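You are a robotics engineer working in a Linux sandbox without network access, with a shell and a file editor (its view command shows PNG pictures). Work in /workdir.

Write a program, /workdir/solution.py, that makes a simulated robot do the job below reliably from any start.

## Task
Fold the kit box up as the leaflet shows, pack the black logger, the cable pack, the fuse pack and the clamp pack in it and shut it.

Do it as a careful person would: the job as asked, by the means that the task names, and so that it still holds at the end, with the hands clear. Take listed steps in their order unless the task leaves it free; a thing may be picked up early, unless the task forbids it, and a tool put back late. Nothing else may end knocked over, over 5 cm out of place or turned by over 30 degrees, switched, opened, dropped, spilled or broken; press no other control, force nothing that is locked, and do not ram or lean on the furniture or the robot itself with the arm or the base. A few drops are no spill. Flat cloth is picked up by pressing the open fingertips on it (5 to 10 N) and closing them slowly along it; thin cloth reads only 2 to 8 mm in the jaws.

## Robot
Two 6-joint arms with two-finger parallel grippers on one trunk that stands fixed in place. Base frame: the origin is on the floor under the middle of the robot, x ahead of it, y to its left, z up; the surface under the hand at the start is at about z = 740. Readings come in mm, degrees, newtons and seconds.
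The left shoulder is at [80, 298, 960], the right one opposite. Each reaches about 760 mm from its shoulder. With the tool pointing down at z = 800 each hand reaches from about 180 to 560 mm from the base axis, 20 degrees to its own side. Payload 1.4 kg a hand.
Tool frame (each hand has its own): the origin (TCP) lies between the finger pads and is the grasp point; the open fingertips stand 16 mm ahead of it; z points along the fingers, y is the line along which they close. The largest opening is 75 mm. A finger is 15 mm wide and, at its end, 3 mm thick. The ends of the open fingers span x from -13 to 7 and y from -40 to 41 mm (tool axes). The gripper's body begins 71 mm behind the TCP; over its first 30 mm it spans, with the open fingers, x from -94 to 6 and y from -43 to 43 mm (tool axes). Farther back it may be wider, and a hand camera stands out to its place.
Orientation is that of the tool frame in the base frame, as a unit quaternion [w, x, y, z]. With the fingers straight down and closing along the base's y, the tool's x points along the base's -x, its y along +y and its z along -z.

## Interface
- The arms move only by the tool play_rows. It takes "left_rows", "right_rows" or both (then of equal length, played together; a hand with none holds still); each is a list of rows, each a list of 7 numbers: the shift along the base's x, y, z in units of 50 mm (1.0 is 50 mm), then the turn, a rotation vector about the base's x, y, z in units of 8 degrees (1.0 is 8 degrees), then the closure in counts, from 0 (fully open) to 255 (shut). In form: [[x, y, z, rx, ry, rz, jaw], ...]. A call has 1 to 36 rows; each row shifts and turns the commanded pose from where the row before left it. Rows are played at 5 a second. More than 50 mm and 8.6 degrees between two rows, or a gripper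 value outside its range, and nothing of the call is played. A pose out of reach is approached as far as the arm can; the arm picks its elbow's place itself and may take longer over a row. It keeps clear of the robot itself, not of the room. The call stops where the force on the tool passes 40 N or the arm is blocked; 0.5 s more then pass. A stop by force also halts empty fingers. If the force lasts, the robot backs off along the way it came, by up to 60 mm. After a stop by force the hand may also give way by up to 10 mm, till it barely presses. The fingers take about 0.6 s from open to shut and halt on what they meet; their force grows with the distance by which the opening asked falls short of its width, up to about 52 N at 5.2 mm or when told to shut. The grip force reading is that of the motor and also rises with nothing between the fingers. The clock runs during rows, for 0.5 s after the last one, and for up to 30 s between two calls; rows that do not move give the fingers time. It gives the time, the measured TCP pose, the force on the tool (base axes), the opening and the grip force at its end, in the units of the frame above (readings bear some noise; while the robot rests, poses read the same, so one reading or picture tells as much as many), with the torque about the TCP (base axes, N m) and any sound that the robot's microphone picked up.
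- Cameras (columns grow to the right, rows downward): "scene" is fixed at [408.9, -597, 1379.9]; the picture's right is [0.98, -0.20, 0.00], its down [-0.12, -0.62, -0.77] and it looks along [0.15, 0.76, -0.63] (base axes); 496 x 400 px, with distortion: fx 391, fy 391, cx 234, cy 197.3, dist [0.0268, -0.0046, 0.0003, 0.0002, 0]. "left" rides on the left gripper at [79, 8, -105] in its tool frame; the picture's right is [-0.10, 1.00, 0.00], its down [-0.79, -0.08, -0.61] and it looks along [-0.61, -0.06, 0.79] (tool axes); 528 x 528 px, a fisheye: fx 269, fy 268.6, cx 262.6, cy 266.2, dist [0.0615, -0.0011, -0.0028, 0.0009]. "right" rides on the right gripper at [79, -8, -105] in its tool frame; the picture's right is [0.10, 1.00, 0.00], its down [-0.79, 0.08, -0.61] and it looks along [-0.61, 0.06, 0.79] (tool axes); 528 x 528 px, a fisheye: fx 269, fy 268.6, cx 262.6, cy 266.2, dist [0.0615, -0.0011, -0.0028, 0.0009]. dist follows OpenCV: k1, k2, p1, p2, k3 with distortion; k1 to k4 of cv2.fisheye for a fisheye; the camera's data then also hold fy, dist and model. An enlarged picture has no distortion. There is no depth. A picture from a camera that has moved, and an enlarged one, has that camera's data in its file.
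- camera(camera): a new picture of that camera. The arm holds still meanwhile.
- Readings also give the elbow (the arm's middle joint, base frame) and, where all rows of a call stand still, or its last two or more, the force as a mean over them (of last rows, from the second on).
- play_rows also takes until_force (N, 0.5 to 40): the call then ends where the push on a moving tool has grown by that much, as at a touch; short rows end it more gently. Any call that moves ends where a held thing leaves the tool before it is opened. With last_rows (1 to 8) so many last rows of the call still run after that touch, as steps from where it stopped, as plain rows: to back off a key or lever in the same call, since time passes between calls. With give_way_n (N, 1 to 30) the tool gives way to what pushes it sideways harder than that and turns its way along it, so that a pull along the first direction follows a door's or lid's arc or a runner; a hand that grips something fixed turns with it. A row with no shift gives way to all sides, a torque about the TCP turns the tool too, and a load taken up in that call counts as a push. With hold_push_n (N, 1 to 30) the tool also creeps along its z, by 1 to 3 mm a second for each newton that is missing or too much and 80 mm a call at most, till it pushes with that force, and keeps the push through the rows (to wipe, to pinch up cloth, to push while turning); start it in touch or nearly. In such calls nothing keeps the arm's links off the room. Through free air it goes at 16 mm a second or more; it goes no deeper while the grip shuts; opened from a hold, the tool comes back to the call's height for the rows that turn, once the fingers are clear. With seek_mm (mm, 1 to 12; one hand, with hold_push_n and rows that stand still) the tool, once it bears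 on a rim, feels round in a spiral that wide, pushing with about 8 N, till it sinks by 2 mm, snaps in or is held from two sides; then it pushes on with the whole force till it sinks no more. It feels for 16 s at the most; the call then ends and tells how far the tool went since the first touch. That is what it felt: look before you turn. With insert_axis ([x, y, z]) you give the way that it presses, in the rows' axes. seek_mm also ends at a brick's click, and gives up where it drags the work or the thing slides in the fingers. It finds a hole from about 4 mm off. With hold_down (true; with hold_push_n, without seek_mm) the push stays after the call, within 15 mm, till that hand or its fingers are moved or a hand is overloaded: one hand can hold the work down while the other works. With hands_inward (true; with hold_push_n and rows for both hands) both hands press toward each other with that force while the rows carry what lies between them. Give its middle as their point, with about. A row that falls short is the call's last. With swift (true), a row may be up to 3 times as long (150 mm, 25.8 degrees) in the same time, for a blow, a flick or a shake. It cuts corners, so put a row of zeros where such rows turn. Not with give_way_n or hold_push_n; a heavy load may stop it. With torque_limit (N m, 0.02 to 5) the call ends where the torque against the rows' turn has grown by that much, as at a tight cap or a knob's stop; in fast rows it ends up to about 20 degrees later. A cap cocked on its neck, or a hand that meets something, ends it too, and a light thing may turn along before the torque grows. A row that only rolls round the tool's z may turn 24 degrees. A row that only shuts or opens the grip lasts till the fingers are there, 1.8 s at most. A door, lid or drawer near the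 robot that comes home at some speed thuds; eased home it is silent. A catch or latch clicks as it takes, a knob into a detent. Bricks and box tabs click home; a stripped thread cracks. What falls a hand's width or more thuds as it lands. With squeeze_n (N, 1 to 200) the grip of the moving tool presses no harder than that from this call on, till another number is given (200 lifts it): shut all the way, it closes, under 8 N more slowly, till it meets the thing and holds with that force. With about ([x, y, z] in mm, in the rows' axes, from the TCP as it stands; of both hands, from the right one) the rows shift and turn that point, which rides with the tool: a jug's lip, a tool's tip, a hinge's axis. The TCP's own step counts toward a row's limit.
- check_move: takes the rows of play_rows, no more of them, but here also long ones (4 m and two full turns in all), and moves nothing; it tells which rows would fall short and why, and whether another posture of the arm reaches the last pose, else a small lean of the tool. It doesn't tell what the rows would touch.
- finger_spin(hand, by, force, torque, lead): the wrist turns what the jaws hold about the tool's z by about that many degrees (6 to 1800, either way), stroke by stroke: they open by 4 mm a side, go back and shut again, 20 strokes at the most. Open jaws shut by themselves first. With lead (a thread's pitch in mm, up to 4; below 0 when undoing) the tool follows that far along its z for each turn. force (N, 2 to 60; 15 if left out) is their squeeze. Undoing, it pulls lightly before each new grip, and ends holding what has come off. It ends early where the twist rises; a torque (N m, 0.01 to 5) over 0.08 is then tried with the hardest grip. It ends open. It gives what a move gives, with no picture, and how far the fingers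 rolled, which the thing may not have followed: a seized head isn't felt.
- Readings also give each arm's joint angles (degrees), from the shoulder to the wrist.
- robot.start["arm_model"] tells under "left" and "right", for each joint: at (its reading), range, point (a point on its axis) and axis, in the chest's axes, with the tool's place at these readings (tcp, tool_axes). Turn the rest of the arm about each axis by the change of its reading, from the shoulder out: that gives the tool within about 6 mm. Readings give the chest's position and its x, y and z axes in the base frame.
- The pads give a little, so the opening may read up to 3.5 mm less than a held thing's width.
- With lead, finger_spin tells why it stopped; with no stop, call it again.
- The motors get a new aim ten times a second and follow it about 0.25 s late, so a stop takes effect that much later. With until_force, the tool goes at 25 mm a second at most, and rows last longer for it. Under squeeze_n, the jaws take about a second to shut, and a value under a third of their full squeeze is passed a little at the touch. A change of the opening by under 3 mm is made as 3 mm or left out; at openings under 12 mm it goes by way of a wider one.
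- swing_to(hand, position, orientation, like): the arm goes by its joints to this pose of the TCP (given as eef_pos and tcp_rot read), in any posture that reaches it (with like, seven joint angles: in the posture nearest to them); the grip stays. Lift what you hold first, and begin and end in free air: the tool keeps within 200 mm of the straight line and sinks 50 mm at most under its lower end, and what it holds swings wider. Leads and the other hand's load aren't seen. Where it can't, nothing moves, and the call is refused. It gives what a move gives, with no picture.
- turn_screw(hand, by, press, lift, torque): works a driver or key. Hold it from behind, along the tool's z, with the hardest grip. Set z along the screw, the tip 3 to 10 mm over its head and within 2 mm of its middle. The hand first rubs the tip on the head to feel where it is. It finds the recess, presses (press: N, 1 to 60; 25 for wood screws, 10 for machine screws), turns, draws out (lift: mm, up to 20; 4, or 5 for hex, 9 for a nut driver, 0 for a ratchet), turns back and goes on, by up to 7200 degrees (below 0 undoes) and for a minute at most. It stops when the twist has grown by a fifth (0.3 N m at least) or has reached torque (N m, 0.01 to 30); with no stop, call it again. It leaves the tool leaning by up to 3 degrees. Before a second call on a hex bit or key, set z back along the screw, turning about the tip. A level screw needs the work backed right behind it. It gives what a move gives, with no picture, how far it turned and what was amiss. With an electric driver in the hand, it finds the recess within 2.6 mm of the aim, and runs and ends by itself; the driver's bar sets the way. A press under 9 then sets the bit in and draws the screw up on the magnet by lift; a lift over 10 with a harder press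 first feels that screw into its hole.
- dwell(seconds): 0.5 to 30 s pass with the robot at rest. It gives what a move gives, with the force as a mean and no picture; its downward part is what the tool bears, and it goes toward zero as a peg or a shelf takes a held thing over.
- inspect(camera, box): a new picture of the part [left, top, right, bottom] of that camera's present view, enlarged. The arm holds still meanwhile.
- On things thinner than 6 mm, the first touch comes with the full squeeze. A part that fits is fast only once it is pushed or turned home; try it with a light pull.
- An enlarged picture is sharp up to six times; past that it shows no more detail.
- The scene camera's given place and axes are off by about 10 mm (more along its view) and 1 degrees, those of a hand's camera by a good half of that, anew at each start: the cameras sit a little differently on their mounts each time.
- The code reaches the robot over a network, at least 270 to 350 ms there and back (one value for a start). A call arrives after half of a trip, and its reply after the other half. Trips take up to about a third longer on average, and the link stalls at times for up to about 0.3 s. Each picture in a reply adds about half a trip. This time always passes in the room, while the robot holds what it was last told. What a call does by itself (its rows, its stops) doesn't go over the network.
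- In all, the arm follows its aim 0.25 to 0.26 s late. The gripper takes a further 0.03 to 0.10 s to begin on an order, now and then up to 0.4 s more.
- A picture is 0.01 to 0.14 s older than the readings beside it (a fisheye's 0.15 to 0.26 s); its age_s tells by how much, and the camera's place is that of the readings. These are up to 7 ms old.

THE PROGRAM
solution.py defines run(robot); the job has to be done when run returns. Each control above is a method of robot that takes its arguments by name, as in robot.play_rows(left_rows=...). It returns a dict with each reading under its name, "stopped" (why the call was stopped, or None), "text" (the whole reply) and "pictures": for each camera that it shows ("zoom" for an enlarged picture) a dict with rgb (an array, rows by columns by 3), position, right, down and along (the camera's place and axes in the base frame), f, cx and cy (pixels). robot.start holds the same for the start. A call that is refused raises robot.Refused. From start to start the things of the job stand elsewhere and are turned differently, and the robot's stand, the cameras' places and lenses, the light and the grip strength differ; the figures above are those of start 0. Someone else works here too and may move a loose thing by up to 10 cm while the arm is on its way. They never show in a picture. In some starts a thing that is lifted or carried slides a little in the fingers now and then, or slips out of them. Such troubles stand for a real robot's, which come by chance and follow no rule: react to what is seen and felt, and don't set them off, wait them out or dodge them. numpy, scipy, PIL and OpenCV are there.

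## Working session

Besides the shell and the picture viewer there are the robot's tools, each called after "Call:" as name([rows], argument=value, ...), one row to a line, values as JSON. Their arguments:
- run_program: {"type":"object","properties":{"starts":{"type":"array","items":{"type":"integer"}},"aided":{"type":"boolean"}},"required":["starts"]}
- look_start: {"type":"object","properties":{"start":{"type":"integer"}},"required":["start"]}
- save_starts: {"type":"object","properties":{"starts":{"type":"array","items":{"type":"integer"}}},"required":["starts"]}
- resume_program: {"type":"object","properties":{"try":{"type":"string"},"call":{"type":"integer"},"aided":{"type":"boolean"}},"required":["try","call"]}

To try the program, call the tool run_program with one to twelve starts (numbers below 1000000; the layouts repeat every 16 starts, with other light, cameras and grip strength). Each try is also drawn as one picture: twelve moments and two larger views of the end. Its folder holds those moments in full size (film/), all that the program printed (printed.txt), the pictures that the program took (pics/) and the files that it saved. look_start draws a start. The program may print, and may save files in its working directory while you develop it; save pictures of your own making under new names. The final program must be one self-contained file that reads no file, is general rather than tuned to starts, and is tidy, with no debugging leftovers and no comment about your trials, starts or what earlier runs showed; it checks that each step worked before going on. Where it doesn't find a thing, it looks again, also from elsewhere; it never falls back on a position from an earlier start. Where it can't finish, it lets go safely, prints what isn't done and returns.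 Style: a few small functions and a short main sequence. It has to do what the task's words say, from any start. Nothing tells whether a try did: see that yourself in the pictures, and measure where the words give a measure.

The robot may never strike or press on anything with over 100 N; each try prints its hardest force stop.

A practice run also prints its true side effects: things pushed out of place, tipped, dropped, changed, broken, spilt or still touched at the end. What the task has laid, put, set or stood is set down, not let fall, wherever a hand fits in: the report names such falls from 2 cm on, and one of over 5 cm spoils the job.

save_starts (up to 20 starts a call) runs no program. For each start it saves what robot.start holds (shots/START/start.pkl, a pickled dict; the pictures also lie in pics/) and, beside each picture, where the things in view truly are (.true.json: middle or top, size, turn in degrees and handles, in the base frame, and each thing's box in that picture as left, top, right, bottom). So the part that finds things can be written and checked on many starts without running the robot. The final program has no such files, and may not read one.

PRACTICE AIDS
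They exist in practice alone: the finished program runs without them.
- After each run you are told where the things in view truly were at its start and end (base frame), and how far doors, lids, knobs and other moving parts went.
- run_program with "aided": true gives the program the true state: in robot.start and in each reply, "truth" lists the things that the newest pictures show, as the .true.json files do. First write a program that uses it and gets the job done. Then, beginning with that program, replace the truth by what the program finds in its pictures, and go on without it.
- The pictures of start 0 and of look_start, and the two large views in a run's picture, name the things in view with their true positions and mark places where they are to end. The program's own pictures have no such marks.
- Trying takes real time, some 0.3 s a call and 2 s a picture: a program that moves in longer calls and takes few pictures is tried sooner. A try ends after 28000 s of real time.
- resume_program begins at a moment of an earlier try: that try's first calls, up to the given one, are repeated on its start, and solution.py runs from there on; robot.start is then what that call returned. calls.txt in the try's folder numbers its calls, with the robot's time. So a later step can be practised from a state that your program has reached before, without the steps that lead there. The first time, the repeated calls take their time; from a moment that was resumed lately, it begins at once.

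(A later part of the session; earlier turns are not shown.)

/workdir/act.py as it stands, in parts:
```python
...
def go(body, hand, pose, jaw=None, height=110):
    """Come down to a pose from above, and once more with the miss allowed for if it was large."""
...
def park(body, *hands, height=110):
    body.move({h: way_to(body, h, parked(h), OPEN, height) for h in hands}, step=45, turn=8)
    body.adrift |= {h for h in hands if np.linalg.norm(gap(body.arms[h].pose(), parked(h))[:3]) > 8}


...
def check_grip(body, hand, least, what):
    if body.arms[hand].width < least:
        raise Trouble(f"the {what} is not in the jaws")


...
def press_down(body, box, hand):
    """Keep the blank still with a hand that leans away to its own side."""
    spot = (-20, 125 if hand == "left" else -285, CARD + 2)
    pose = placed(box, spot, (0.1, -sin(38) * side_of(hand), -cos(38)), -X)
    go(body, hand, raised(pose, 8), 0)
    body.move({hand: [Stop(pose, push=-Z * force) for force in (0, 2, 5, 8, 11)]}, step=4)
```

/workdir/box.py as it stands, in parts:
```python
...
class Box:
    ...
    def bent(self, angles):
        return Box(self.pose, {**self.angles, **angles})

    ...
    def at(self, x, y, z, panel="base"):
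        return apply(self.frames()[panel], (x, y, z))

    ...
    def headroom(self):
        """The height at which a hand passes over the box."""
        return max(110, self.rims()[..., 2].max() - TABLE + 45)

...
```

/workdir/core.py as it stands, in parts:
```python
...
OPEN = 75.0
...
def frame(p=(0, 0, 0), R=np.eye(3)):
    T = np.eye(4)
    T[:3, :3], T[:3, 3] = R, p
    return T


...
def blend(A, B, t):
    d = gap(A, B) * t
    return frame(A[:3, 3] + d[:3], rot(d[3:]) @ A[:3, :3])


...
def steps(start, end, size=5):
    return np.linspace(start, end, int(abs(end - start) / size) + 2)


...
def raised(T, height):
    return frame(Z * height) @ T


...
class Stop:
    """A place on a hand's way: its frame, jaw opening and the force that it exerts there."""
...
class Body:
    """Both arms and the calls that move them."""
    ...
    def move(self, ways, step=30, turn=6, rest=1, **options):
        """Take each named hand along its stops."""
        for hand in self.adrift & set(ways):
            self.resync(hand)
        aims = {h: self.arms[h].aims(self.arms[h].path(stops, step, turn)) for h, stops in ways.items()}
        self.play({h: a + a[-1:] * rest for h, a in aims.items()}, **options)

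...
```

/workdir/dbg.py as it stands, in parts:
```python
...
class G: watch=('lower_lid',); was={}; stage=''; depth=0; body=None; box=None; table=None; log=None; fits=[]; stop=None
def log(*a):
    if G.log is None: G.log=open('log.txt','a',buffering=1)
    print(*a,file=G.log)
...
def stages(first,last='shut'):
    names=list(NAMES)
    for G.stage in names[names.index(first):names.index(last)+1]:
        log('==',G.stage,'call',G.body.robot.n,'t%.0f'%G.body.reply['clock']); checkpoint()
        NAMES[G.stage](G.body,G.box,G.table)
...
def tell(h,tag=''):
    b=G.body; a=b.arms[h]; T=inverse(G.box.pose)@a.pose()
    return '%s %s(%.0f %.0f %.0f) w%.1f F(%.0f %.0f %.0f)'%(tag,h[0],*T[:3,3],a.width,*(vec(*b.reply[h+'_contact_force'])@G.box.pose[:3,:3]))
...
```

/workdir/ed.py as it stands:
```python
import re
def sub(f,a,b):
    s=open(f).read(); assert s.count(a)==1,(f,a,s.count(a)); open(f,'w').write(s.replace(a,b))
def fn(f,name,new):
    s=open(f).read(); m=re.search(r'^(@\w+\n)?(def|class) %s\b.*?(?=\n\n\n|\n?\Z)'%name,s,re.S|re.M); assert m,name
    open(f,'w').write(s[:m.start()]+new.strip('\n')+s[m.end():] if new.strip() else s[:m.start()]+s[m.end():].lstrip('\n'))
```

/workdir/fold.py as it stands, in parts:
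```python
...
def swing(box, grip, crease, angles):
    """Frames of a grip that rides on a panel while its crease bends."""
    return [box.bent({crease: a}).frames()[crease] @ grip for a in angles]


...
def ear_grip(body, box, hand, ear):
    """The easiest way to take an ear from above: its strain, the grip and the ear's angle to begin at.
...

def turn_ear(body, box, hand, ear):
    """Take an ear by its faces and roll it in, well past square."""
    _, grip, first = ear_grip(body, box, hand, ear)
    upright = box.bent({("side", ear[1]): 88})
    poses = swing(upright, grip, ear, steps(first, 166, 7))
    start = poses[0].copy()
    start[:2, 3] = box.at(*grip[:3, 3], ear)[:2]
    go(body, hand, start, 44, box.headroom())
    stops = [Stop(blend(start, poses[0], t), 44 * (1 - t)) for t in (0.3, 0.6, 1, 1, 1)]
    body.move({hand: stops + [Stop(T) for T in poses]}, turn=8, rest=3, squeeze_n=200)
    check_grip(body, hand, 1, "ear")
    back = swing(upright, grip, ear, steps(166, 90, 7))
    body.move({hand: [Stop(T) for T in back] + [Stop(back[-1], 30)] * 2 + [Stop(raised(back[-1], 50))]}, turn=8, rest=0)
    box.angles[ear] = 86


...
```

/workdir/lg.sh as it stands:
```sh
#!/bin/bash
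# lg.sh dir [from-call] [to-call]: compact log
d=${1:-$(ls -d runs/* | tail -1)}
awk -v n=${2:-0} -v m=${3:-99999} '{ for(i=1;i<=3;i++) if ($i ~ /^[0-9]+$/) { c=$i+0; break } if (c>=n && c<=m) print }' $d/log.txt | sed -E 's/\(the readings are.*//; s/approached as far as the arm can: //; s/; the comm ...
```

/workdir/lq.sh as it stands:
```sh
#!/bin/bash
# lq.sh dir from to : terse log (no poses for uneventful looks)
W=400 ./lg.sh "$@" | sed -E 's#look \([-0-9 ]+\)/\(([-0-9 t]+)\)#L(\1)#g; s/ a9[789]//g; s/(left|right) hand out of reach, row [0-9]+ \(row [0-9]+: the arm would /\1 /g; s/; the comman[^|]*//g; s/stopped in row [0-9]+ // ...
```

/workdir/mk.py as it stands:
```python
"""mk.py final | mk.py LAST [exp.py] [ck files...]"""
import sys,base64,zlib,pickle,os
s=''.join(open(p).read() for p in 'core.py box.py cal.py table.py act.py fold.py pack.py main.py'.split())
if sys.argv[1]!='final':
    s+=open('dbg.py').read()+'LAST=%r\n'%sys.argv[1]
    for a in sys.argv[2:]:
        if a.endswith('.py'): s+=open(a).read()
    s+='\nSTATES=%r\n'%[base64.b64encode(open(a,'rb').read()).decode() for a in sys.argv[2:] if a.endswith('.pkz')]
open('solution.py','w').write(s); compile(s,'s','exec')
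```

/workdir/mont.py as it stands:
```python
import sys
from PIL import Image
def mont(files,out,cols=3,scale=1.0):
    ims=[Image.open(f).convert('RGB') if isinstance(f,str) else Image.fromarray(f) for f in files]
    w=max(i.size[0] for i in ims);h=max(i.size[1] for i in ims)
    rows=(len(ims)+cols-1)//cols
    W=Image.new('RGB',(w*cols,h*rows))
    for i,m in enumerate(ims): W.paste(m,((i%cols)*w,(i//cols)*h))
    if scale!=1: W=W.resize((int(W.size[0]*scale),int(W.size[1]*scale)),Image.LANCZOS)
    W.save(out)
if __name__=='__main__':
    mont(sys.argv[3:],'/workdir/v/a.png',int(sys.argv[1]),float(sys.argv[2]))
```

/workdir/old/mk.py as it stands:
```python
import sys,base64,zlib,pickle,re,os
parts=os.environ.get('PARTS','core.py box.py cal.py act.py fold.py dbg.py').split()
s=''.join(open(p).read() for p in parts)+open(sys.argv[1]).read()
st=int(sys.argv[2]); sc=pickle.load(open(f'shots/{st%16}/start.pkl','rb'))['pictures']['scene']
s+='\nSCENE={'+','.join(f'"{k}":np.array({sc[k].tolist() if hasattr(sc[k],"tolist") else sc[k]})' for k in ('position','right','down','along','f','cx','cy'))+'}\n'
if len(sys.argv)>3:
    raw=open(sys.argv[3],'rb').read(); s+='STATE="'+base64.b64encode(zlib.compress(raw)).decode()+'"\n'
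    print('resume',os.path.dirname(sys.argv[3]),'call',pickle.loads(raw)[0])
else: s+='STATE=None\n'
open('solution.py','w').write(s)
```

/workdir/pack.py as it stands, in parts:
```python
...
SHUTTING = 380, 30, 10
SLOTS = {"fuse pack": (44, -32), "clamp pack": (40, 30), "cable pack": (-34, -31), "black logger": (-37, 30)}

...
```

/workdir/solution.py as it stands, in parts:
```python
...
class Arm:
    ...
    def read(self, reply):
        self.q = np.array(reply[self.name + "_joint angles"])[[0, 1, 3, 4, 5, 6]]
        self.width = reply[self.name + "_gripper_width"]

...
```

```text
truly, at the start (base frame, mm): kit box middle [457.0, 143.0, 741.0], turned 174.0 degrees; black logger middle [324.0, -292.0, 749.0], turned -65.0 degrees; kit box inside top [457.0, 141.0, 743.0], turned 174.0 degrees; cable pack middle [586.0, -237.0, 749.0], turned -127.0 degrees; fuse pack middle [287.0, 111.0, 748.0], turned 69.0 degrees; clamp pack middle [430.0, 415.0, 749.0], turned 179.0 degrees; kit box right lid wing middle [328.0, -65.0, 741.0], turned to 0.0 degrees (shut 90.0, open 0.0); kit box right side middle [342.0, 155.0, 741.0], turned to 0.0 degrees (shut 90.0, open 0.0); kit box right front ear middle [354.0, 267.0, 741.0], turned to -0.0 degrees (shut 90.0, open 0.0); kit box lid middle [434.0, -73.0, 741.0], turned to 0.0 degrees (shut 90.0, open 0.0); kit box right back ear middle [330.0, 45.0, 741.0], turned to 0.0 degrees (shut 90.0, open 0.0); kit box front wall middle [469.0, 253.0, 741.0], turned to -0.0 degrees (shut 90.0, open 0.0); kit box lid flap middle [423.0, -174.0, 741.0], turned to 0.0 degrees (shut 90.0, open 0.0); kit box wall top middle [472.0, 281.0, 741.0], turned to -0.0 degrees (shut 90.0, open 0.0); kit box back wall middle [445.0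, 32.0, 741.0], turned to -0.0 degrees (shut 90.0, open 0.0); kit box inner wall middle [475.0, 308.0, 741.0], turned to -0.0 degrees (shut 90.0, open 0.0)
truly, at the end (base frame, mm): kit box middle [377.0, 30.0, 741.0], turned -171.0 degrees; kit box inside top [377.0, 29.0, 743.0], turned -171.0 degrees; kit box wall top middle [364.0, 113.0, 791.0], turned to 87.0 degrees (shut 90.0, open 0.0); kit box right front ear middle [302.0, 103.0, 766.0], turned to 89.6 degrees (shut 90.0, open 0.0); kit box front wall middle [363.0, 116.0, 766.0], turned to 89.4 degrees (shut 90.0, open 0.0); kit box inner wall middle [364.0, 109.0, 767.0], turned to 92.2 degrees (shut 90.0, open 0.0); kit box lid flap middle [365.0, 104.0, 766.0], turned to 85.7 degrees (shut 90.0, open 0.0); kit box right back ear middle [327.0, -62.0, 766.0], turned to 89.4 degrees (shut 90.0, open 0.0); folded blue t-shirt middle [457.0, -536.0, 769.0], turned -89.0 degrees; kit box back wall middle [391.0, -56.0, 766.0], turned to 87.5 degrees (shut 90.0, open 0.0); folded blue t-shirt middle [474.0, -531.0, 749.0], turned -91.0 degrees; kit box lid middle [378.0, 23.0, 788.0], turned to 94.1 degrees (shut 90.0, open 0.0); kit box right side middle [287.0, 16.0, 766.0], turned to 89.9 degrees (shut 90.0, open 0.0); kit box right lid wing middle [293.0, 12.0, 769.0], turned to 92.1 degrees (shut 90.0, open 0.0); kit box left lid wing middle [462.0, 39.0, 769.0], turned to 95.7 degrees (shut 90.0, open 0.0); kit box left side middle [468.0, 45.0, 766.0], turned to 89.6 degrees (shut 90.0, open 0.0)
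truly, parts that move: kit box right lid wing turns from 90 (shut) to 0 (open) degrees: 0 at the start, -2.4 to 154.4 on the way, 92.1 at the end; kit box right side turns from 90 (shut) to 0 (open) degrees: 0 at the start, 0 to 138.4 on the way, 89.9 at the end; kit box right front ear turns from 90 (shut) to 0 (open) degrees: -0 at the start, -4.6 to 165.8 on the way, 89.6 at the end; kit box lid turns from 90 (shut) to 0 (open) degrees: 0 at the start, -0.8 to 94.3 on the way, 94.1 at the end; kit box right back ear turns from 90 (shut) to 0 (open) degrees: 0 at the start, -5 to 167.1 on the way, 89.4 at the end; kit box front wall turns from 90 (shut) to 0 (open) degrees: -0 at the start, -0.5 to 90.6 on the way, 89.4 at the end; kit box lid flap turns from 90 (shut) to 0 (open) degrees: 0 at the start, -15.9 to 139 on the way, 85.7 at the end; kit box wall top turns from 90 (shut) to 0 (open) degrees: -0 at the start, -0 to 97.6 on the way, 87 at the end
DONE shut 476

start 18: the program ran to its end; ended at 1360 s after 495 calls; force stops 0; side effects: none; picture: runs/108_start18/film.png
truly, at the start (base frame, mm): kit box middle [436.0, 93.0, 741.0], turned -161.0 degrees; black logger middle [360.0, -265.0, 749.0], turned 119.0 degrees; kit box inside top [436.0, 91.0, 743.0], turned -161.0 degrees; cable pack middle [669.0, -349.0, 749.0], turned -16.0 degrees; fuse pack middle [467.0, 375.0, 748.0], turned 107.0 degrees; clamp pack middle [586.0, 285.0, 749.0], turned -28.0 degrees; kit box wall top middle [389.0, 224.0, 741.0], turned to -0.0 degrees (shut 90.0, open 0.0); kit box front wall middle [399.0, 198.0, 741.0], turned to -0.0 degrees (shut 90.0, open 0.0); kit box inner wall middle [380.0, 250.0, 741.0], turned to -0.0 degrees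 (shut 90.0, open 0.0); kit box right back ear middle [363.0, -50.0, 741.0], turned to 0.0 degrees (shut 90.0, open 0.0); kit box right front ear middle [289.0, 160.0, 741.0], turned to -0.0 degrees (shut 90.0, open 0.0); kit box right lid wing middle [409.0, -151.0, 741.0], turned to 0.0 degrees (shut 90.0, open 0.0); kit box right side middle [326.0, 54.0, 741.0], turned to 0.0 degrees (shut 90.0, open 0.0); kit box left front ear middle [508.0, 237.0, 741.0], turned to -0.0 degrees (shut 90.0, open 0.0); kit box back wall middle [473.0, -12.0, 741.0], turned to -0.0 degrees (shut 90.0, open 0.0); kit box lid middle [508.0, -112.0, 741.0], turned to 0.0 degrees (shut 90.0, open 0.0)
truly, at the end (base frame, mm): kit box middle [380.0, 31.0, 741.0], turned -170.0 degrees; kit box inside top [380.0, 30.0, 743.0], turned -170.0 degrees; kit box wall top middle [365.0, 114.0, 791.0], turned to 88.3 degrees (shut 90.0, open 0.0); kit box front wall middle [365.0, 117.0, 766.0], turned to 89.4 degrees (shut 90.0, open 0.0); kit box inner wall middle [366.0, 110.0, 767.0], turned to 90.9 degrees (shut 90.0, open 0.0); kit box lid flap middle [367.0, 106.0, 766.0], turned to 85.8 degrees (shut 90.0, open 0.0); kit box right back ear middle [331.0, -62.0, 766.0], turned to 89.5 degrees (shut 90.0, open 0.0); kit box back wall middle [395.0, -55.0, 766.0], turned to 87.5 degrees (shut 90.0, open 0.0); kit box lid middle [381.0, 25.0, 788.0], turned to 94.0 degrees (shut 90.0, open 0.0); kit box right side middle [290.0, 16.0, 766.0], turned to 90.7 degrees (shut 90.0, open 0.0); kit box right lid wing middle [295.0, 12.0, 769.0], turned to 92.0 degrees (shut 90.0, open 0.0); folded blue t-shirt middle [457.0, -586.0, 769.0], turned -89.0 degrees; kit box left lid wing middle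 [464.0, 42.0, 769.0], turned to 96.5 degrees (shut 90.0, open 0.0); kit box left side middle [470.0, 47.0, 766.0], turned to 89.6 degrees (shut 90.0, open 0.0); folded blue t-shirt middle [474.0, -581.0, 749.0], turned -91.0 degrees
truly, parts that move: kit box wall top turns from 90 (shut) to 0 (open) degrees: -0 at the start, -0 to 97.9 on the way, 88.3 at the end; kit box front wall turns from 90 (shut) to 0 (open) degrees: -0 at the start, -0.5 to 90.5 on the way, 89.4 at the end; kit box inner wall turns from 90 (shut) to 0 (open) degrees: -0 at the start, -0 to 109.8 on the way, 90.9 at the end; kit box right back ear turns from 90 (shut) to 0 (open) degrees: 0 at the start, -7.9 to 164 on the way, 89.5 at the end; kit box right front ear turns from 90 (shut) to 0 (open) degrees: -0 at the start, -7.9 to 165.3 on the way, 89.6 at the end; kit box right lid wing turns from 90 (shut) to 0 (open) degrees: 0 at the start, -2.5 to 155.5 on the way, 92 at the end; kit box right side turns from 90 (shut) to 0 (open) degrees: 0 at the start, -0.2 to 140.5 on the way, 90.7 at the end; kit box left front ear turns from 90 (shut) to 0 (open) degrees: -0 at the start, -25.2 to 164.2 on the way, 89.6 at the end
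DONE shut 495

start 27: the program ran to its end; ended at 1371 s after 495 calls; force stops 0; side effects: none; picture: runs/108_start27/film.png
truly, at the start (base frame, mm): kit box middle [473.0, 58.0, 741.0], turned 171.0 degrees; black logger middle [418.0, -344.0, 749.0], turned 47.0 degrees; kit box inside top [473.0, 57.0, 743.0], turned 171.0 degrees; cable pack middle [549.0, -354.0, 749.0], turned 173.0 degrees; fuse pack middle [401.0, 353.0, 748.0], turned 62.0 degrees; clamp pack middle [647.0, 337.0, 749.0], turned -83.0 degrees; kit box right side middle [358.0, 77.0, 741.0], turned to 0.0 degrees (shut 90.0, open 0.0); kit box right front ear middle [376.0, 188.0, 741.0], turned to -0.0 degrees (shut 90.0, open 0.0); kit box right back ear middle [341.0, -33.0, 741.0], turned to 0.0 degrees (shut 90.0, open 0.0); kit box front wall middle [491.0, 168.0, 741.0], turned to -0.0 degrees (shut 90.0, open 0.0); kit box wall top middle [495.0, 196.0, 741.0], turned to -0.0 degrees (shut 90.0, open 0.0); kit box back wall middle [456.0, -51.0, 741.0], turned to -0.0 degrees (shut 90.0, open 0.0); kit box inner wall middle [499.0, 223.0, 741.0], turned to -0.0 degrees (shut 90.0, open 0.0); folded blue t-shirt middle [507.0, -586.0, 769.0], turned -89.0 degrees; kit box right lid wing middle [334.0, -143.0, 741.0], turned to 0.0 degrees (shut 90.0, open 0.0); kit box lid flap middle [423.0, -256.0, 741.0], turned to 0.0 degrees (shut 90.0, open 0.0)
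truly, at the end (base frame, mm): kit box middle [372.0, 39.0, 741.0], turned -171.0 degrees; kit box inside top [372.0, 37.0, 743.0], turned -171.0 degrees; kit box wall top middle [358.0, 121.0, 791.0], turned to 87.6 degrees (shut 90.0, open 0.0); kit box front wall middle [358.0, 125.0, 766.0], turned to 89.4 degrees (shut 90.0, open 0.0); kit box right front ear middle [297.0, 111.0, 766.0], turned to 89.6 degrees (shut 90.0, open 0.0); kit box inner wall middle [359.0, 118.0, 767.0], turned to 91.5 degrees (shut 90.0, open 0.0); kit box lid flap middle [359.0, 113.0, 764.0], turned to 85.0 degrees (shut 90.0, open 0.0); kit box right back ear middle [322.0, -54.0, 766.0], turned to 89.4 degrees (shut 90.0, open 0.0); kit box back wall middle [386.0, -47.0, 766.0], turned to 87.6 degrees (shut 90.0, open 0.0); kit box lid middle [373.0, 32.0, 787.0], turned to 94.7 degrees (shut 90.0, open 0.0); kit box right side middle [281.0, 24.0, 766.0], turned to 89.7 degrees (shut 90.0, open 0.0); kit box right lid wing middle [287.0, 20.0, 768.0], turned to 91.7 degrees (shut 90.0, open 0.0); kit box left side middle [462.0, 54.0, 766.0], turned to 89.7 degrees (shut 90.0, open 0.0); kit box left lid wing middle [457.0, 48.0, 768.0], turned to 94.6 degrees (shut 90.0, open 0.0); folded blue t-shirt middle [507.0, -586.0, 769.0], turned -89.0 degrees; folded blue t-shirt middle [524.0, -581.0, 749.0], turned -91.0 degrees
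truly, parts that move: kit box right side turns from 90 (shut) to 0 (open) degrees: 0 at the start, -0.1 to 139.8 on the way, 89.7 at the end; kit box right front ear turns from 90 (shut) to 0 (open) degrees: -0 at the start, -6.5 to 165.2 on the way, 89.6 at the end; kit box right back ear turns from 90 (shut) to 0 (open) degrees: 0 at the start, -6.7 to 166.4 on the way, 89.4 at the end; kit box front wall turns from 90 (shut) to 0 (open) degrees: -0 at the start, -1.5 to 90.5 on the way, 89.4 at the end; kit box wall top turns from 90 (shut) to 0 (open) degrees: -0 at the start, -0 to 97.1 on the way, 87.6 at the end; kit box back wall turns from 90 (shut) to 0 (open) degrees: -0 at the start, -1.3 to 90.5 on the way, 87.6 at the end; kit box inner wall turns from 90 (shut) to 0 (open) degrees: -0 at the start, -0 to 109.9 on the way, 91.5 at the end; kit box right lid wing turns from 90 (shut) to 0 (open) degrees: 0 at the start, -2.3 to 153.8 on the way, 91.7 at the end
DONE shut 495
```

```bash
cd /workdir
for s in 29 30 31 23 25 28 16 20 21 24 18 27; do echo -n "st$s: "; ./lq.sh runs/108_start$s 0 9999 | tr '|' '\n' | grep -E "TROUBLE|leant|blocked|force|reach|meet|left the|REF|thud|STOP|fell|slid" | cut -c1-110 | tr '\n' '|'; echo -n " rb:"; grep -c raise_back runs/108_start$s/log.txt | tr '\n' ' '; grep -o 'be+=[0-9]*/[0-9]*' runs/108_start$s/log.txt | head -3 | tr '\n' ' ';  grep -o 'flap=[0-9]*/[0-9][0-9]' runs/108_start$s/log.txt | head -2 | tr '\n' ' '; echo; done
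```

```text
st29: 144 turn_ear left be- TROUBLE w0/0| rb:2 be+=75/73 be+=72/73 be+=85/88 flap=83/83 flap=/86 
st30:  rb:2 be+=81/81 be+=81/86 be+=81/82 flap=83/84 flap=/87 
st31:  67 ["left meet the robot's body 4]|61 drag TROUBLE w0/0| 204 ['(left hand): the held thing left the tool|201 turn_ear left be- TROUBLE w0/0|350 ['the left forearm leant on something, up to 4 N']|488 pick_up left TROUBLE w75/74| rb:3 be+=80/78 be+=80/84 be+=80/81 flap=80/82 flap=/85 
st23:  216 ['right hand out of reach, row 15 (row 15: joint 4 at its end (1 is at the shoulder) 9]|215 turn_ear right be+ TROUBLE w0/43|236 turn_ear right be- TROUBLE w0/0|445 pick_up left TROUBLE w39/75|444 set_aside fuse pack left TROUBLE w39/75|CM:l short: row 7 (row 7: the arm would meet the robot's body 4| rb:2 be+=85/87 flap=81/82 flap=/85 
st25:  119 ['(left hand): the held thing left the tool|116 overbend_side -1 152 TROUBLE w26/75| 217 ["left meet the robot's body 3]|213 drag TROUBLE w0/0| 340 ['the right forearm leant on something, up to 11 N']|341 ['the right forearm leant on something, up to 12 N']|352 ['the left forearm leant on something, up to 5 N']| rb:3 be+=78/78 be+=86/88 flap=81/82 flap=/85 
st28:  rb:2 be+=92/89 flap=83/83 flap=/85 
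st16: 197 turn_ear left be- TROUBLE w0/0| rb:2 be+=76/76 be+=72/76 be+=92/89 flap=82/83 flap=/86 
st20: 293 ['the left forearm leant on something, up to 4 N']|423 pick_up left TROUBLE w75/75|422 set_aside clamp pack left TROUBLE w75/75| 534 ['(left hand): the held thing left the tool|532 tuck_flap TROUBLE w29/61| rb:2 be+=90/88 flap=83/82 flap=/86 
st21: 460 pick_up right TROUBLE w75/30| rb:3 be+=80/79 be+=80/85 be+=80/81 flap=71/82 flap=/85 
st24: 275 ['the left forearm leant on something, up to 4 N']| rb:2 be+=86/85 flap=82/83 flap=/86 
st18:  rb:2 be+=91/88 flap=81/83 flap=/86 
st27:  rb:2 be+=86/88 flap=80/83 flap=/85 
```

View /workdir/runs/108_start30/film.png

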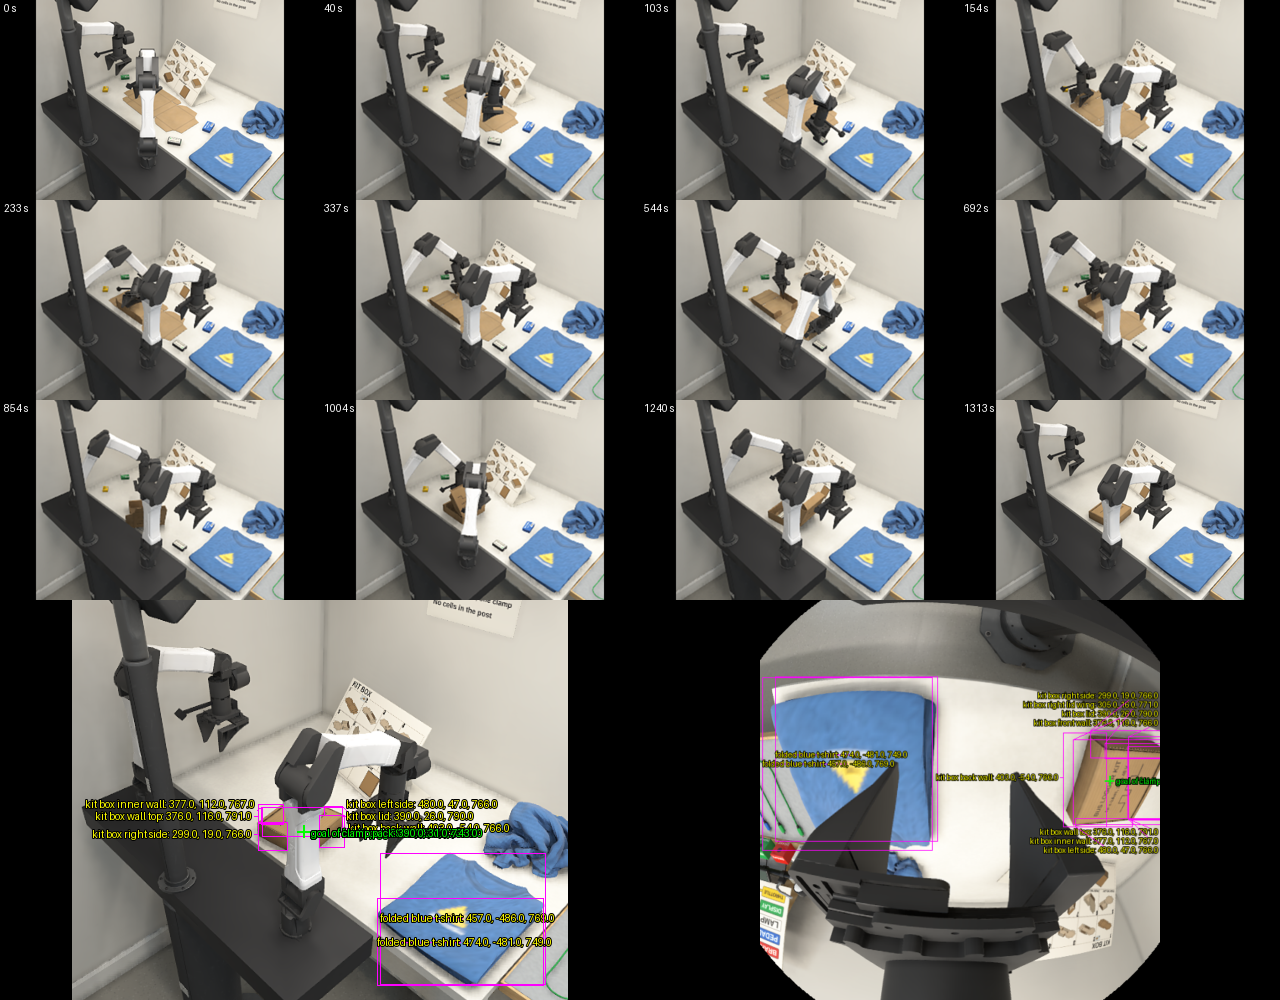

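```bash
cd /workdir && for s in 29 30 31 16 21 25 23 28 20; do echo -n "st$s: "; ./lq.sh runs/108_start$s 0 9999 | grep '^== ears' | cut -c1-330; done; echo; ./lq.sh runs/108_start25 320 375; ./lq.sh runs/108_start20 520 600; ./lq.sh runs/108_start23 436 480 | cut -c1-1200
```

```text
st29: == ears call 136 t382|140 turn_ear left be+|144 turn_ear left be- TROUBLE w0/0|147 WD|153 L(414 139 -17) s-=82/74 be+=75/73|157 drag|165 L(400 138 -5) be+=72/73|172 turn_ear left be+|176 turn_ear left be-|182 L(399 140 -5) s-=82/82 be-=95/89 be+=85/88|190 turn_ear left fe+|193 turn_ear left fe-|199 L(395 141 -4) fe-=87/89 fe+=89
st30: == ears call 157 t431|161 turn_ear left be+|164 turn_ear left be-|171 L(378 148 -4) be-=97/89 be+=81/81|175 drag|183 L(390 149 -1)|191 turn_ear left fe+|194 turn_ear left fe-|200 L(388 150 -1) fe-=87/89 fe+=90/89
st31: == ears call 195 t524|198 turn_ear left be+| 204 ['(left hand): the held thing left the tool|201 turn_ear left be- TROUBLE w0/0|206 WD|212 L(369 168 -3) be-=56/55 be+=80/78|216 drag|221 L(379 161 -1)|229 turn_ear left be-|236 L(380 162 -1) be-=95/90|243 turn_ear left fe+|247 turn_ear left fe-|254 L(378 162 -1) fe-=83/90 fe+=89/8
st16: == ears call 162 t444|164 see black r (389 -254 y-0) q0.57 /(379 -257 y-9)|164 best_grasp black logger right c0|167 see black r (371 -257 y-9) q0.78 /(379 -257 y-9)|165 pick_up right black w39.4 jaw66 tilt12|w39.4 164 set_aside black logger right|176 see black r (385 -283 y-2) q0.76 /(396 -283 y-2)|177 drag|185 L(401 108 0) be-=
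st21: == ears call 159 t428|163 turn_ear left be+|167 turn_ear left be-|174 L(372 156 -2) be-=90/87 be+=80/79|178 drag|186 L(384 156 -1)|193 turn_ear left fe+|196 turn_ear left fe-|203 L(384 157 -1) fe-=87/89 fe+=90/88
st25: == ears call 197 t534|200 turn_ear left be+|203 turn_ear left be-|209 L(385 175 -6) be-=95/89 be+=78/78| 217 ["left meet the robot's body 3]|213 drag TROUBLE w0/0|219 WD|225 L(381 168 -1)|232 turn_ear left fe+|235 turn_ear left fe-|242 L(380 169 -1) fe-=87/90 fe+=91/89
st23: == ears call 212 t544| 216 ['right hand out of reach, row 15 (row 15: joint 4 at its end (1 is at the shoulder) 9]|215 turn_ear right be+ TROUBLE w0/43|218 WD|224 L(389 100 1) be+=-14/-14|232 turn_ear right be+|236 turn_ear right be- TROUBLE w0/0|239 WD|245 L(383 98 -1) s-=83/66 be+=85/87|253 turn_ear left be-|260 L(378 99 0) s-
st28: == ears call 182 t472|186 turn_ear left be+|190 turn_ear left be-|197 L(376 99 1) be-=85/87 be+=92/89|205 turn_ear left fe+|208 turn_ear left fe-|214 L(374 100 1) fe-=87/89 fe+=88/88
st20: == ears call 181 t483|184 turn_ear left be+|188 turn_ear left be-|195 L(385 120 0) be-=91/88 be+=90/88|202 turn_ear left fe+|205 turn_ear left fe-|212 L(382 122 0) fe-=87/89 fe+=88/88

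323 L(375 106 0) top=90/87 back=7/7~|333 turn_ear right be+| 340 ['the right forearm leant on something, up to 11 N']|341 ['the right forearm leant on something, up to 12 N']|337 turn_ear right be-|352 ['the left forearm leant on something, up to 5 N']|346 raise_back 96|356 L(382 98 1) back=42/42~ lid=51/52 be-=86/90~ be+=86/88|360 press_front|366 turn_wing 1|373 L(366 69 -34) back=35/32~ lid=33/36~ w+=96/93|
521 L(381 35 9) top=90/87,97,97|r[-3,3,1] r[2,-2,-1] l[0,0,-4] r[1,-2,-1] 526 lower_lid /(383 31 9) back=/90 lid=/62| 534 ['(left hand): the held thing left the tool|532 tuck_flap TROUBLE w29/61|536 WD|542 L(383 31 9) back=53/48~ lid=34/41 a95,95,95,94,94,94,94,94,94|r[-2,1,0] r[1,-3,-4] l[0,-2,1] r[0,-3,-4] 551 lower_lid /(383 27 8) back=/90 lid=/64|556 tuck_flap /(384 27 8) back=/88 lid=/94 flap=/86|565 L(384 27 8) back=84/88~ a96,96,96|
436 L(381 53 12),97,97|443 see fuse l (300 370 y16) q0.79 /(284 385 y-162)|443 best_grasp fuse pack left c17|444 best_grasp fuse pack left c0|447 see fuse l (301 368 y18) q0.75 /(284 385 y-162)|445 pick_up left TROUBLE w39/75|444 set_aside fuse pack left TROUBLE w39/75|451 WD|454 L(381 53 12) back=36/36~,97,97|461 see fuse l (328 415 y66) q-0.11 /(325 466 y-164)|468 see fuse l (344 450 y14) q0.77 /(325 466 y-164)|468 best_grasp fuse pack left c120|469 best_grasp fuse pack left c0|472 see fuse l (346 449 y14) q0.77 /(325 466 y-164)|470 pick_up left fuse w49.4 jaw75 tilt32|w49.4 469 set_aside fuse pack left|480 see fuse l (476 338 y2) q0.74 /(460 362 y-176)|480 best_grasp fuse pack left c0|
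```

```bash
cd /workdir && cat > e1.py <<'E'
def ft(tag):
    T=G.body.robot.truth; G.body.robot.camera(camera='scene'); G.body.robot.camera(camera='left'); k=T['kit box']
    log(tell('left',tag),'Mz%.2f'%G.body.reply['left_ft_torque'][2],tell('right'),'box(%.0f %.0f %.0f t%.0f)'%(*k['centre'][:2],k['yaw'],k['tilt']),*['%.0f%s'%(T[n]['now'],'~'*(T[n]['n']<G.body.robot.n-1)) for n in ('left back ear','left side','back wall','lid')])
def experiment(body,box,table):
    ear=('back ear',1); hand='left'
    park(body,hand); press_down(body,box,'right')
    _, grip, first = ear_grip(body, box, hand, ear); log('first',first)
    upright = box.bent({("side", ear[1]): 88})
    poses = swing(upright, grip, ear, steps(first, 166, 7))
    start = poses[0].copy()
    start[:2, 3] = box.at(*grip[:3, 3], ear)[:2]
    go(body, hand, start, 44, box.headroom()); ft('over')
    stops = [Stop(blend(start, poses[0], t), 44 * (1 - t)) for t in (0.3, 0.6, 1, 1, 1)]
    body.move({hand: stops},turn=8,rest=2,squeeze_n=200); ft('shut')
    for i in range(0,len(poses),4):
        body.move({hand:[Stop(T) for T in poses[i:i+4]]},turn=8,rest=1); ft('a%.0f'%steps(first,166,7)[i:i+4][-1])
E
python3 mk.py ears e1.py runs/108_start29/ck_0136.pkz && echo BUILT
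```

```text
BUILT
```

Call:
resume_program(try="runs/108_start29", call=136, aided=true)

```text
start 29: the program ran to its end; ended at 428 s after 32 calls; force stops 0; side effects: kit box flap is still touched; kit box left back ear is still touched; kit box left side is still touched; picture: runs/109_start29/film.png
truly, at the start (base frame, mm): kit box middle [443.0, 120.0, 741.0], turned -173.0 degrees; black logger middle [343.0, -296.0, 749.0], turned 59.0 degrees; kit box inside top [443.0, 119.0, 743.0], turned -173.0 degrees; cable pack middle [537.0, -328.0, 749.0], turned 2.0 degrees; fuse pack middle [352.0, 429.0, 748.0], turned 20.0 degrees; clamp pack middle [482.0, 400.0, 749.0], turned -171.0 degrees; kit box right back ear middle [341.0, -3.0, 741.0], turned to 0.0 degrees (shut 90.0, open 0.0); kit box right lid wing middle [364.0, -111.0, 741.0], turned to 0.0 degrees (shut 90.0, open 0.0); kit box right front ear middle [315.0, 218.0, 741.0], turned to -0.0 degrees (shut 90.0, open 0.0); kit box right side middle [328.0, 107.0, 741.0], turned to 0.0 degrees (shut 90.0, open 0.0); kit box wall top middle [427.0, 258.0, 741.0], turned to -0.0 degrees (shut 90.0, open 0.0); kit box front wall middle [430.0, 231.0, 741.0], turned to -0.0 degrees (shut 90.0, open 0.0); kit box inner wall middle [423.0, 286.0, 741.0], turned to -0.0 degrees (shut 90.0, open 0.0); kit box back wall middle [456.0, 10.0, 741.0], turned to -0.0 degrees (shut 90.0, open 0.0); kit box lid middle [468.0, -96.0, 741.0], turned to 0.0 degrees (shut 90.0, open 0.0); kit box left front ear middle [545.0, 245.0, 741.0], turned to -0.0 degrees (shut 90.0, open 0.0)
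truly, at the end (base frame, mm): kit box middle [460.0, 134.0, 762.0], turned 157.0 degrees; black logger middle [343.0, -296.0, 749.0], turned 59.0 degrees; kit box inside top [460.0, 132.0, 764.0], turned 157.0 degrees; cable pack middle [537.0, -328.0, 749.0], turned 2.0 degrees; fuse pack middle [352.0, 429.0, 748.0], turned 20.0 degrees; clamp pack middle [482.0, 400.0, 749.0], turned -171.0 degrees; kit box left back ear middle [501.0, 46.0, 784.0], turned to 132.0 degrees (shut 90.0, open 0.0); kit box lid flap middle [336.0, -159.0, 741.0], turned to 4.7 degrees (shut 90.0, open 0.0); kit box left side middle [545.0, 97.0, 787.0], turned to 88.7 degrees (shut 90.0, open 0.0); kit box back wall middle [417.0, 32.0, 757.0], turned to -2.0 degrees (shut 90.0, open 0.0); kit box lid middle [376.0, -65.0, 748.0], turned to -0.3 degrees (shut 90.0, open 0.0); kit box left lid wing middle [472.0, -110.0, 748.0], turned to 0.7 degrees (shut 90.0, open 0.0); kit box right lid wing middle [277.0, -27.0, 748.0], turned to 0.7 degrees (shut 90.0, open 0.0); kit box right back ear middle [328.0, 69.0, 782.0], turned to -1.1 degrees (shut 90.0, open 0.0); kit box right side middle [372.0, 171.0, 786.0], turned to 80.3 degrees (shut 90.0, open 0.0); kit box left front ear middle [591.0, 200.0, 791.0], turned to -4.6 degrees (shut 90.0, open 0.0)
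truly, parts that move: kit box right back ear turns from 90 (shut) to 0 (open) degrees: 0 at the start, -8 to 0 on the way, -1.1 at the end; kit box right lid wing turns from 90 (shut) to 0 (open) degrees: 0 at the start, 0 to 0.7 on the way, 0.7 at the end; kit box right front ear turns from 90 (shut) to 0 (open) degrees: -0 at the start, -8 to 62.3 on the way, 2.3 at the end; kit box right side turns from 90 (shut) to 0 (open) degrees: 0 at the start, -0.1 to 140.4 on the way, 80.3 at the end; kit box wall top turns from 90 (shut) to 0 (open) degrees: -0 at the start, -0 to 0.7 on the way, 0.6 at the end; kit box front wall turns from 90 (shut) to 0 (open) degrees: -0 at the start, -0.8 to 0.3 on the way, -0 at the end; kit box inner wall turns from 90 (shut) to 0 (open) degrees: -0 at the start, -0 to 1.3 on the way, 1.1 at the end; kit box back wall turns from 90 (shut) to 0 (open) degrees: -0 at the start, -4 to 0.5 on the way, -2 at the end
DONE ears 168
```

```bash
cd /workdir && cat runs/109_start29/log.txt; python3 - <<'E'
import glob
from mont import mont
f=sorted(glob.glob('runs/109_start29/pics/*left.png')); print(f)
mont([f[i] for i in (-10,-8,-5,-4,-3,-1)],'v/a.png',3,0.8)
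E
```

```text
resumed 136 ears
first 5
over l(102 -126 35) w43.0 F(-3 1 1) Mz-0.06  r(-21 -286 2) w0.0 F(0 -1 12) box(395 122 178 t0) -15 86 -0 0
shut l(89 -120 31) w2.1 F(1 0 -2) Mz-0.01  r(-20 -286 3) w0.0 F(1 0 12) box(396 122 178 t1) 4 87 -4 0
a25 l(79 -117 34) w2.1 F(7 -1 -2) Mz0.06  r(-21 -286 3) w0.0 F(1 1 10) box(396 122 178 t1) 24 87 -4 1
a52 l(63 -106 34) w2.1 F(7 -3 -3) Mz0.04  r(-21 -285 3) w0.0 F(1 0 10) box(392 123 179 t0) 51 86 -4 1
a79 l(52 -88 34) w2.1 F(0 -1 -3) Mz0.07  r(-21 -285 3) w0.0 F(1 0 10) box(388 124 179 t0) 79 86 -3 1
a106 l(51 -74 34) w2.1 F(5 -4 -1) Mz0.38  r(-21 -285 3) w0.0 F(2 -0 10) box(386 124 180 t1) 104 84 -2 1
a132 l(66 -65 32) w2.3 F(4 -5 -3) Mz0.82  r(-22 -284 3) w0.0 F(0 1 10) box(399 123 177 t2) 125 83 -1 1
a159 l(98 -69 41) w2.8 F(1 -6 -2) Mz1.57  r(-33 -278 2) w0.0 F(-0 4 7) box(451 130 161 t1) 130 88 -3 -1
a166 l(104 -67 40) w2.9 F(8 -9 -2) Mz1.64  r(-36 -277 2) w0.0 F(-0 3 7) box(460 134 157 t2) 132 89 -2 -0
['runs/109_start29/pics/172_left.png', 'runs/109_start29/pics/181_left.png', 'runs/109_start29/pics/184_left.png', 'runs/109_start29/pics/187_left.png', 'runs/109_start29/pics/190_left.png', 'runs/109_start29/pics/193_left.png', 'runs/109_start29/pics/196_left.png', 'runs/109_start29/pics/199_left.png', 'runs/109_start29/pics/202_left.png', 'runs/109_start29/pics/205_left.png']
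```

View /workdir/v/a.png

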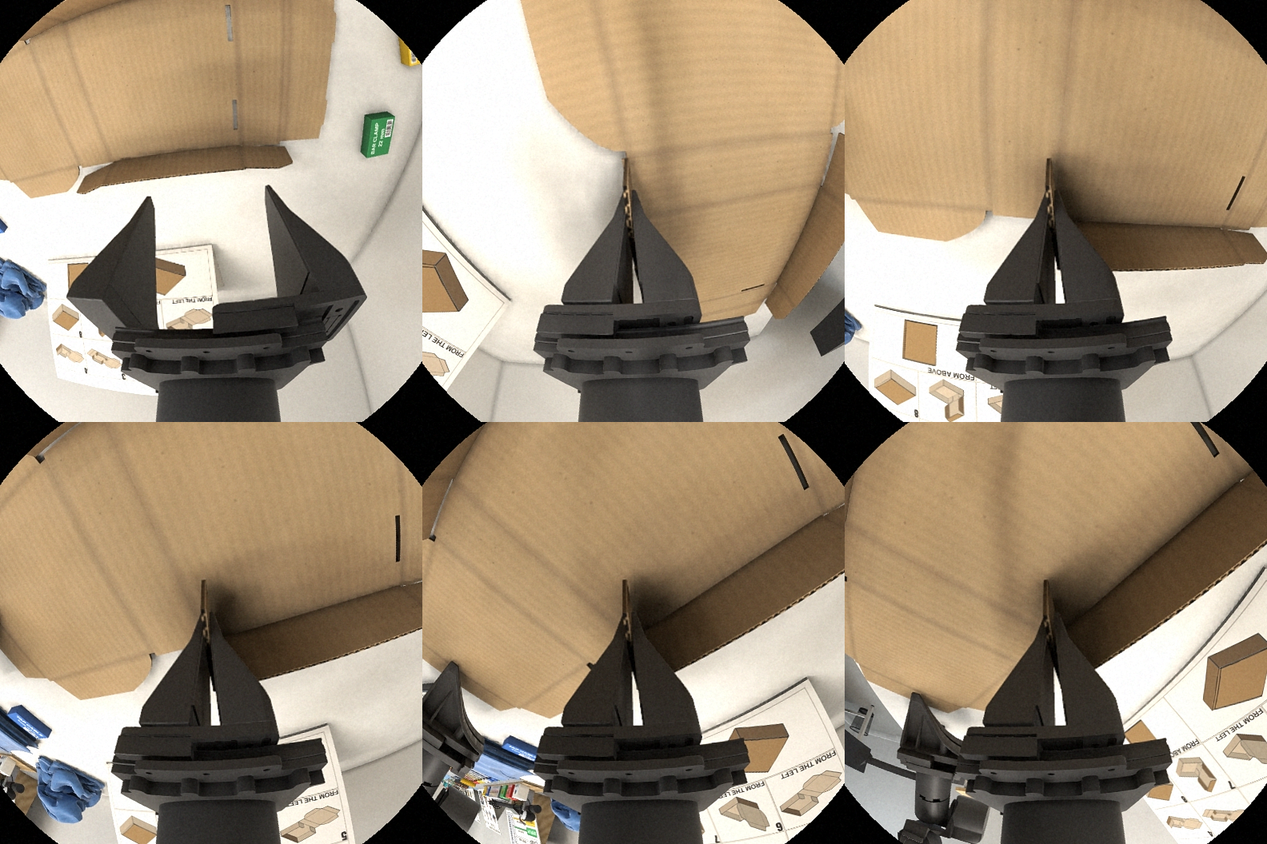

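```bash
cd /workdir && python3 - <<'E'
from ed import *
fn('fold.py','turn_ear','''
def turn_ear(body, box, hand, ear):
    """Take an ear by its faces and roll it in, well past square. The jaws draw it to where the roll begins."""
    _, grip, first = ear_grip(body, box, hand, ear)
    upright = box.bent({("side", ear[1]): 88})
    poses = swing(upright, grip, ear, steps(first, 166, 7))
    off = (box.at(*grip[:3, 3], ear) - poses[0][:3, 3]) * [1, 1, 0]
    go(body, hand, frame(off * (1 - 19 / max(19, np.linalg.norm(off)))) @ poses[0], OPEN, box.headroom())
    body.grip(hand, 50, 25, 0)
    check_grip(body, hand, 1, "ear")
    body.move({hand: [Stop(T) for T in poses]}, turn=8, rest=3)
    back = swing(upright, grip, ear, steps(166, 90, 7))
    body.move({hand: [Stop(T) for T in back] + [Stop(back[-1], 30)] * 2 + [Stop(raised(back[-1], 50))]}, turn=8, rest=0)
    box.angles[ear] = 86
''')
sub('pack.py','''SLOTS = {"fuse pack": (44, -32), "clamp pack": (40, 30), "cable pack": (-34, -31), "black logger": (-37, 30)}''',
'''SLOTS = {"black logger": (-37, 30), "cable pack": (-34, -31), "fuse pack": (44, -32), "clamp pack": (40, 30)}''')
E
cat > e1.py <<'E'
_g=Body.grip
def _grip2(self,hand,*a,**k):
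    s=tell(hand); _g(self,hand,*a,**k); log('   grip',s,tell(hand))
Body.grip=_grip2
def experiment(body,box,table):
    stages('ears','ears')
E
python3 mk.py ears e1.py runs/108_start29/ck_0136.pkz && echo BUILT
```

```text
BUILT
```

Call:
resume_program(try="runs/108_start29", call=136, aided=true)

```text
start 29: the program ran to its end; ended at 509 s after 37 calls; force stops 0; side effects: none; picture: runs/110_start29/film.png
truly, at the start (base frame, mm): kit box middle [443.0, 120.0, 741.0], turned -173.0 degrees; black logger middle [343.0, -296.0, 749.0], turned 59.0 degrees; kit box inside top [443.0, 119.0, 743.0], turned -173.0 degrees; cable pack middle [537.0, -328.0, 749.0], turned 2.0 degrees; fuse pack middle [352.0, 429.0, 748.0], turned 20.0 degrees; clamp pack middle [482.0, 400.0, 749.0], turned -171.0 degrees; kit box right back ear middle [341.0, -3.0, 741.0], turned to 0.0 degrees (shut 90.0, open 0.0); kit box right lid wing middle [364.0, -111.0, 741.0], turned to 0.0 degrees (shut 90.0, open 0.0); kit box right front ear middle [315.0, 218.0, 741.0], turned to -0.0 degrees (shut 90.0, open 0.0); kit box right side middle [328.0, 107.0, 741.0], turned to 0.0 degrees (shut 90.0, open 0.0); kit box wall top middle [427.0, 258.0, 741.0], turned to -0.0 degrees (shut 90.0, open 0.0); kit box front wall middle [430.0, 231.0, 741.0], turned to -0.0 degrees (shut 90.0, open 0.0); kit box inner wall middle [423.0, 286.0, 741.0], turned to -0.0 degrees (shut 90.0, open 0.0); kit box back wall middle [456.0, 10.0, 741.0], turned to -0.0 degrees (shut 90.0, open 0.0); kit box lid middle [468.0, -96.0, 741.0], turned to 0.0 degrees (shut 90.0, open 0.0); kit box left front ear middle [545.0, 245.0, 741.0], turned to -0.0 degrees (shut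 90.0, open 0.0)
truly, at the end (base frame, mm): kit box middle [397.0, 123.0, 742.0], turned 178.0 degrees; black logger middle [343.0, -296.0, 749.0], turned 59.0 degrees; kit box inside top [397.0, 121.0, 744.0], turned 178.0 degrees; cable pack middle [537.0, -328.0, 749.0], turned 2.0 degrees; fuse pack middle [352.0, 429.0, 748.0], turned 20.0 degrees; clamp pack middle [482.0, 400.0, 749.0], turned -171.0 degrees; kit box left front ear middle [465.0, 204.0, 769.0], turned to 88.6 degrees (shut 90.0, open 0.0); kit box left side middle [490.0, 119.0, 767.0], turned to 86.0 degrees (shut 90.0, open 0.0); kit box front wall middle [402.0, 234.0, 742.0], turned to -0.6 degrees (shut 90.0, open 0.0); kit box right front ear middle [335.0, 209.0, 770.0], turned to 89.3 degrees (shut 90.0, open 0.0); kit box left back ear middle [459.0, 36.0, 769.0], turned to 88.1 degrees (shut 90.0, open 0.0); kit box wall top middle [403.0, 262.0, 742.0], turned to 0.6 degrees (shut 90.0, open 0.0); kit box right side middle [302.0, 127.0, 767.0], turned to 81.9 degrees (shut 90.0, open 0.0); kit box inner wall middle [404.0, 289.0, 742.0], turned to 0.9 degrees (shut 90.0, open 0.0); kit box right back ear middle [326.0, 42.0, 770.0], turned to 89.3 degrees (shut 90.0, open 0.0); kit box back wall middle [392.0, 12.0, 742.0], turned to -0.9 degrees (shut 90.0, open 0.0)
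truly, parts that move: kit box right back ear turns from 90 (shut) to 0 (open) degrees: 0 at the start, -1.1 to 164.8 on the way, 89.3 at the end; kit box right lid wing turns from 90 (shut) to 0 (open) degrees: 0 at the start, 0 to 0.7 on the way, 0.7 at the end; kit box right front ear turns from 90 (shut) to 0 (open) degrees: -0 at the start, -0 to 165.2 on the way, 89.3 at the end; kit box right side turns from 90 (shut) to 0 (open) degrees: 0 at the start, 0 to 88.2 on the way, 81.9 at the end; kit box wall top turns from 90 (shut) to 0 (open) degrees: -0 at the start, -0 to 0.6 on the way, 0.6 at the end; kit box front wall turns from 90 (shut) to 0 (open) degrees: -0 at the start, -0.6 to -0 on the way, -0.6 at the end; kit box inner wall turns from 90 (shut) to 0 (open) degrees: -0 at the start, -0 to 1.1 on the way, 0.9 at the end; kit box back wall turns from 90 (shut) to 0 (open) degrees: -0 at the start, -1.4 to 0.1 on the way, -0.9 at the end
DONE ears 173
```

```bash
cd /workdir && cat runs/110_start29/log.txt; python3 mk.py final && python3 - <<'E'
import ast,re
s=open('solution.py').read(); t=ast.parse(s)
names=[n.name for n in ast.walk(t) if isinstance(n,(ast.FunctionDef,ast.ClassDef))]
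names+=[x.id for n in t.body if isinstance(n,ast.Assign) for g in n.targets for x in ast.walk(g) if isinstance(x,ast.Name)]
print('unused:',[n for n in set(names) if len(re.findall(r'\b%s\b'%n,s))<2])
print('lines',s.count('\n'),'long',[(i+1,len(l)) for i,l in enumerate(s.split('\n')) if len(l)>125])
for n in ast.walk(t):
    if isinstance(n,ast.FunctionDef):
        body=ast.get_source_segment(s,n)
        for a in n.args.args:
            if a.arg!='self' and len(re.findall(r'\b%s\b'%a.arg,body))<2: print('unused arg',n.name,a.arg)
print(re.findall(r'.*\b(?:print|open|log)\(.*',s)); print('blank runs',len(re.findall(r'\n\n\n\n',s)))
E
python3 -m pyflakes solution.py 2>&1 | head
```

```text
resumed 136 ears
== ears call 136 t382
   grip  l(89 -125 37) w75.0 F(-1 1 1)  l(88 -126 37) w2.0 F(-3 1 2)
w2.0 140 turn_ear left be+ 
   grip  l(-92 -120 37) w74.9 F(-1 1 2)  l(-90 -123 36) w2.0 F(-1 -2 2)
w2.0 144 turn_ear left be- 
151 look  (393 126 -2)/(397 122 -2) s-=82/82 be-=91/89 s+=86/86 fe+=-2/-5 be+=88/88 a99
   grip  l(90 131 38) w75.0 F(1 0 1)  l(89 132 36) w2.0 F(-0 -0 1)
w2.0 158 turn_ear left fe+ 
   grip  l(-91 122 38) w74.9 F(0 -0 2)  l(-92 122 36) w1.9 F(1 1 1)
w1.9 162 turn_ear left fe- 
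169 look  (394 125 -2)/(397 123 -2) fe-=87/89 fe+=91/89 a99
unused: []
lines 1820 long [(1120, 126), (1290, 132), (1355, 127), (1430, 128), (1496, 126)]
unused arg crease_lid table
['        print(f"Stopped: {why}. Not done: {\', \'.join(to_do)}.")']
blank runs 0
python3.13: No module named pyflakes
```

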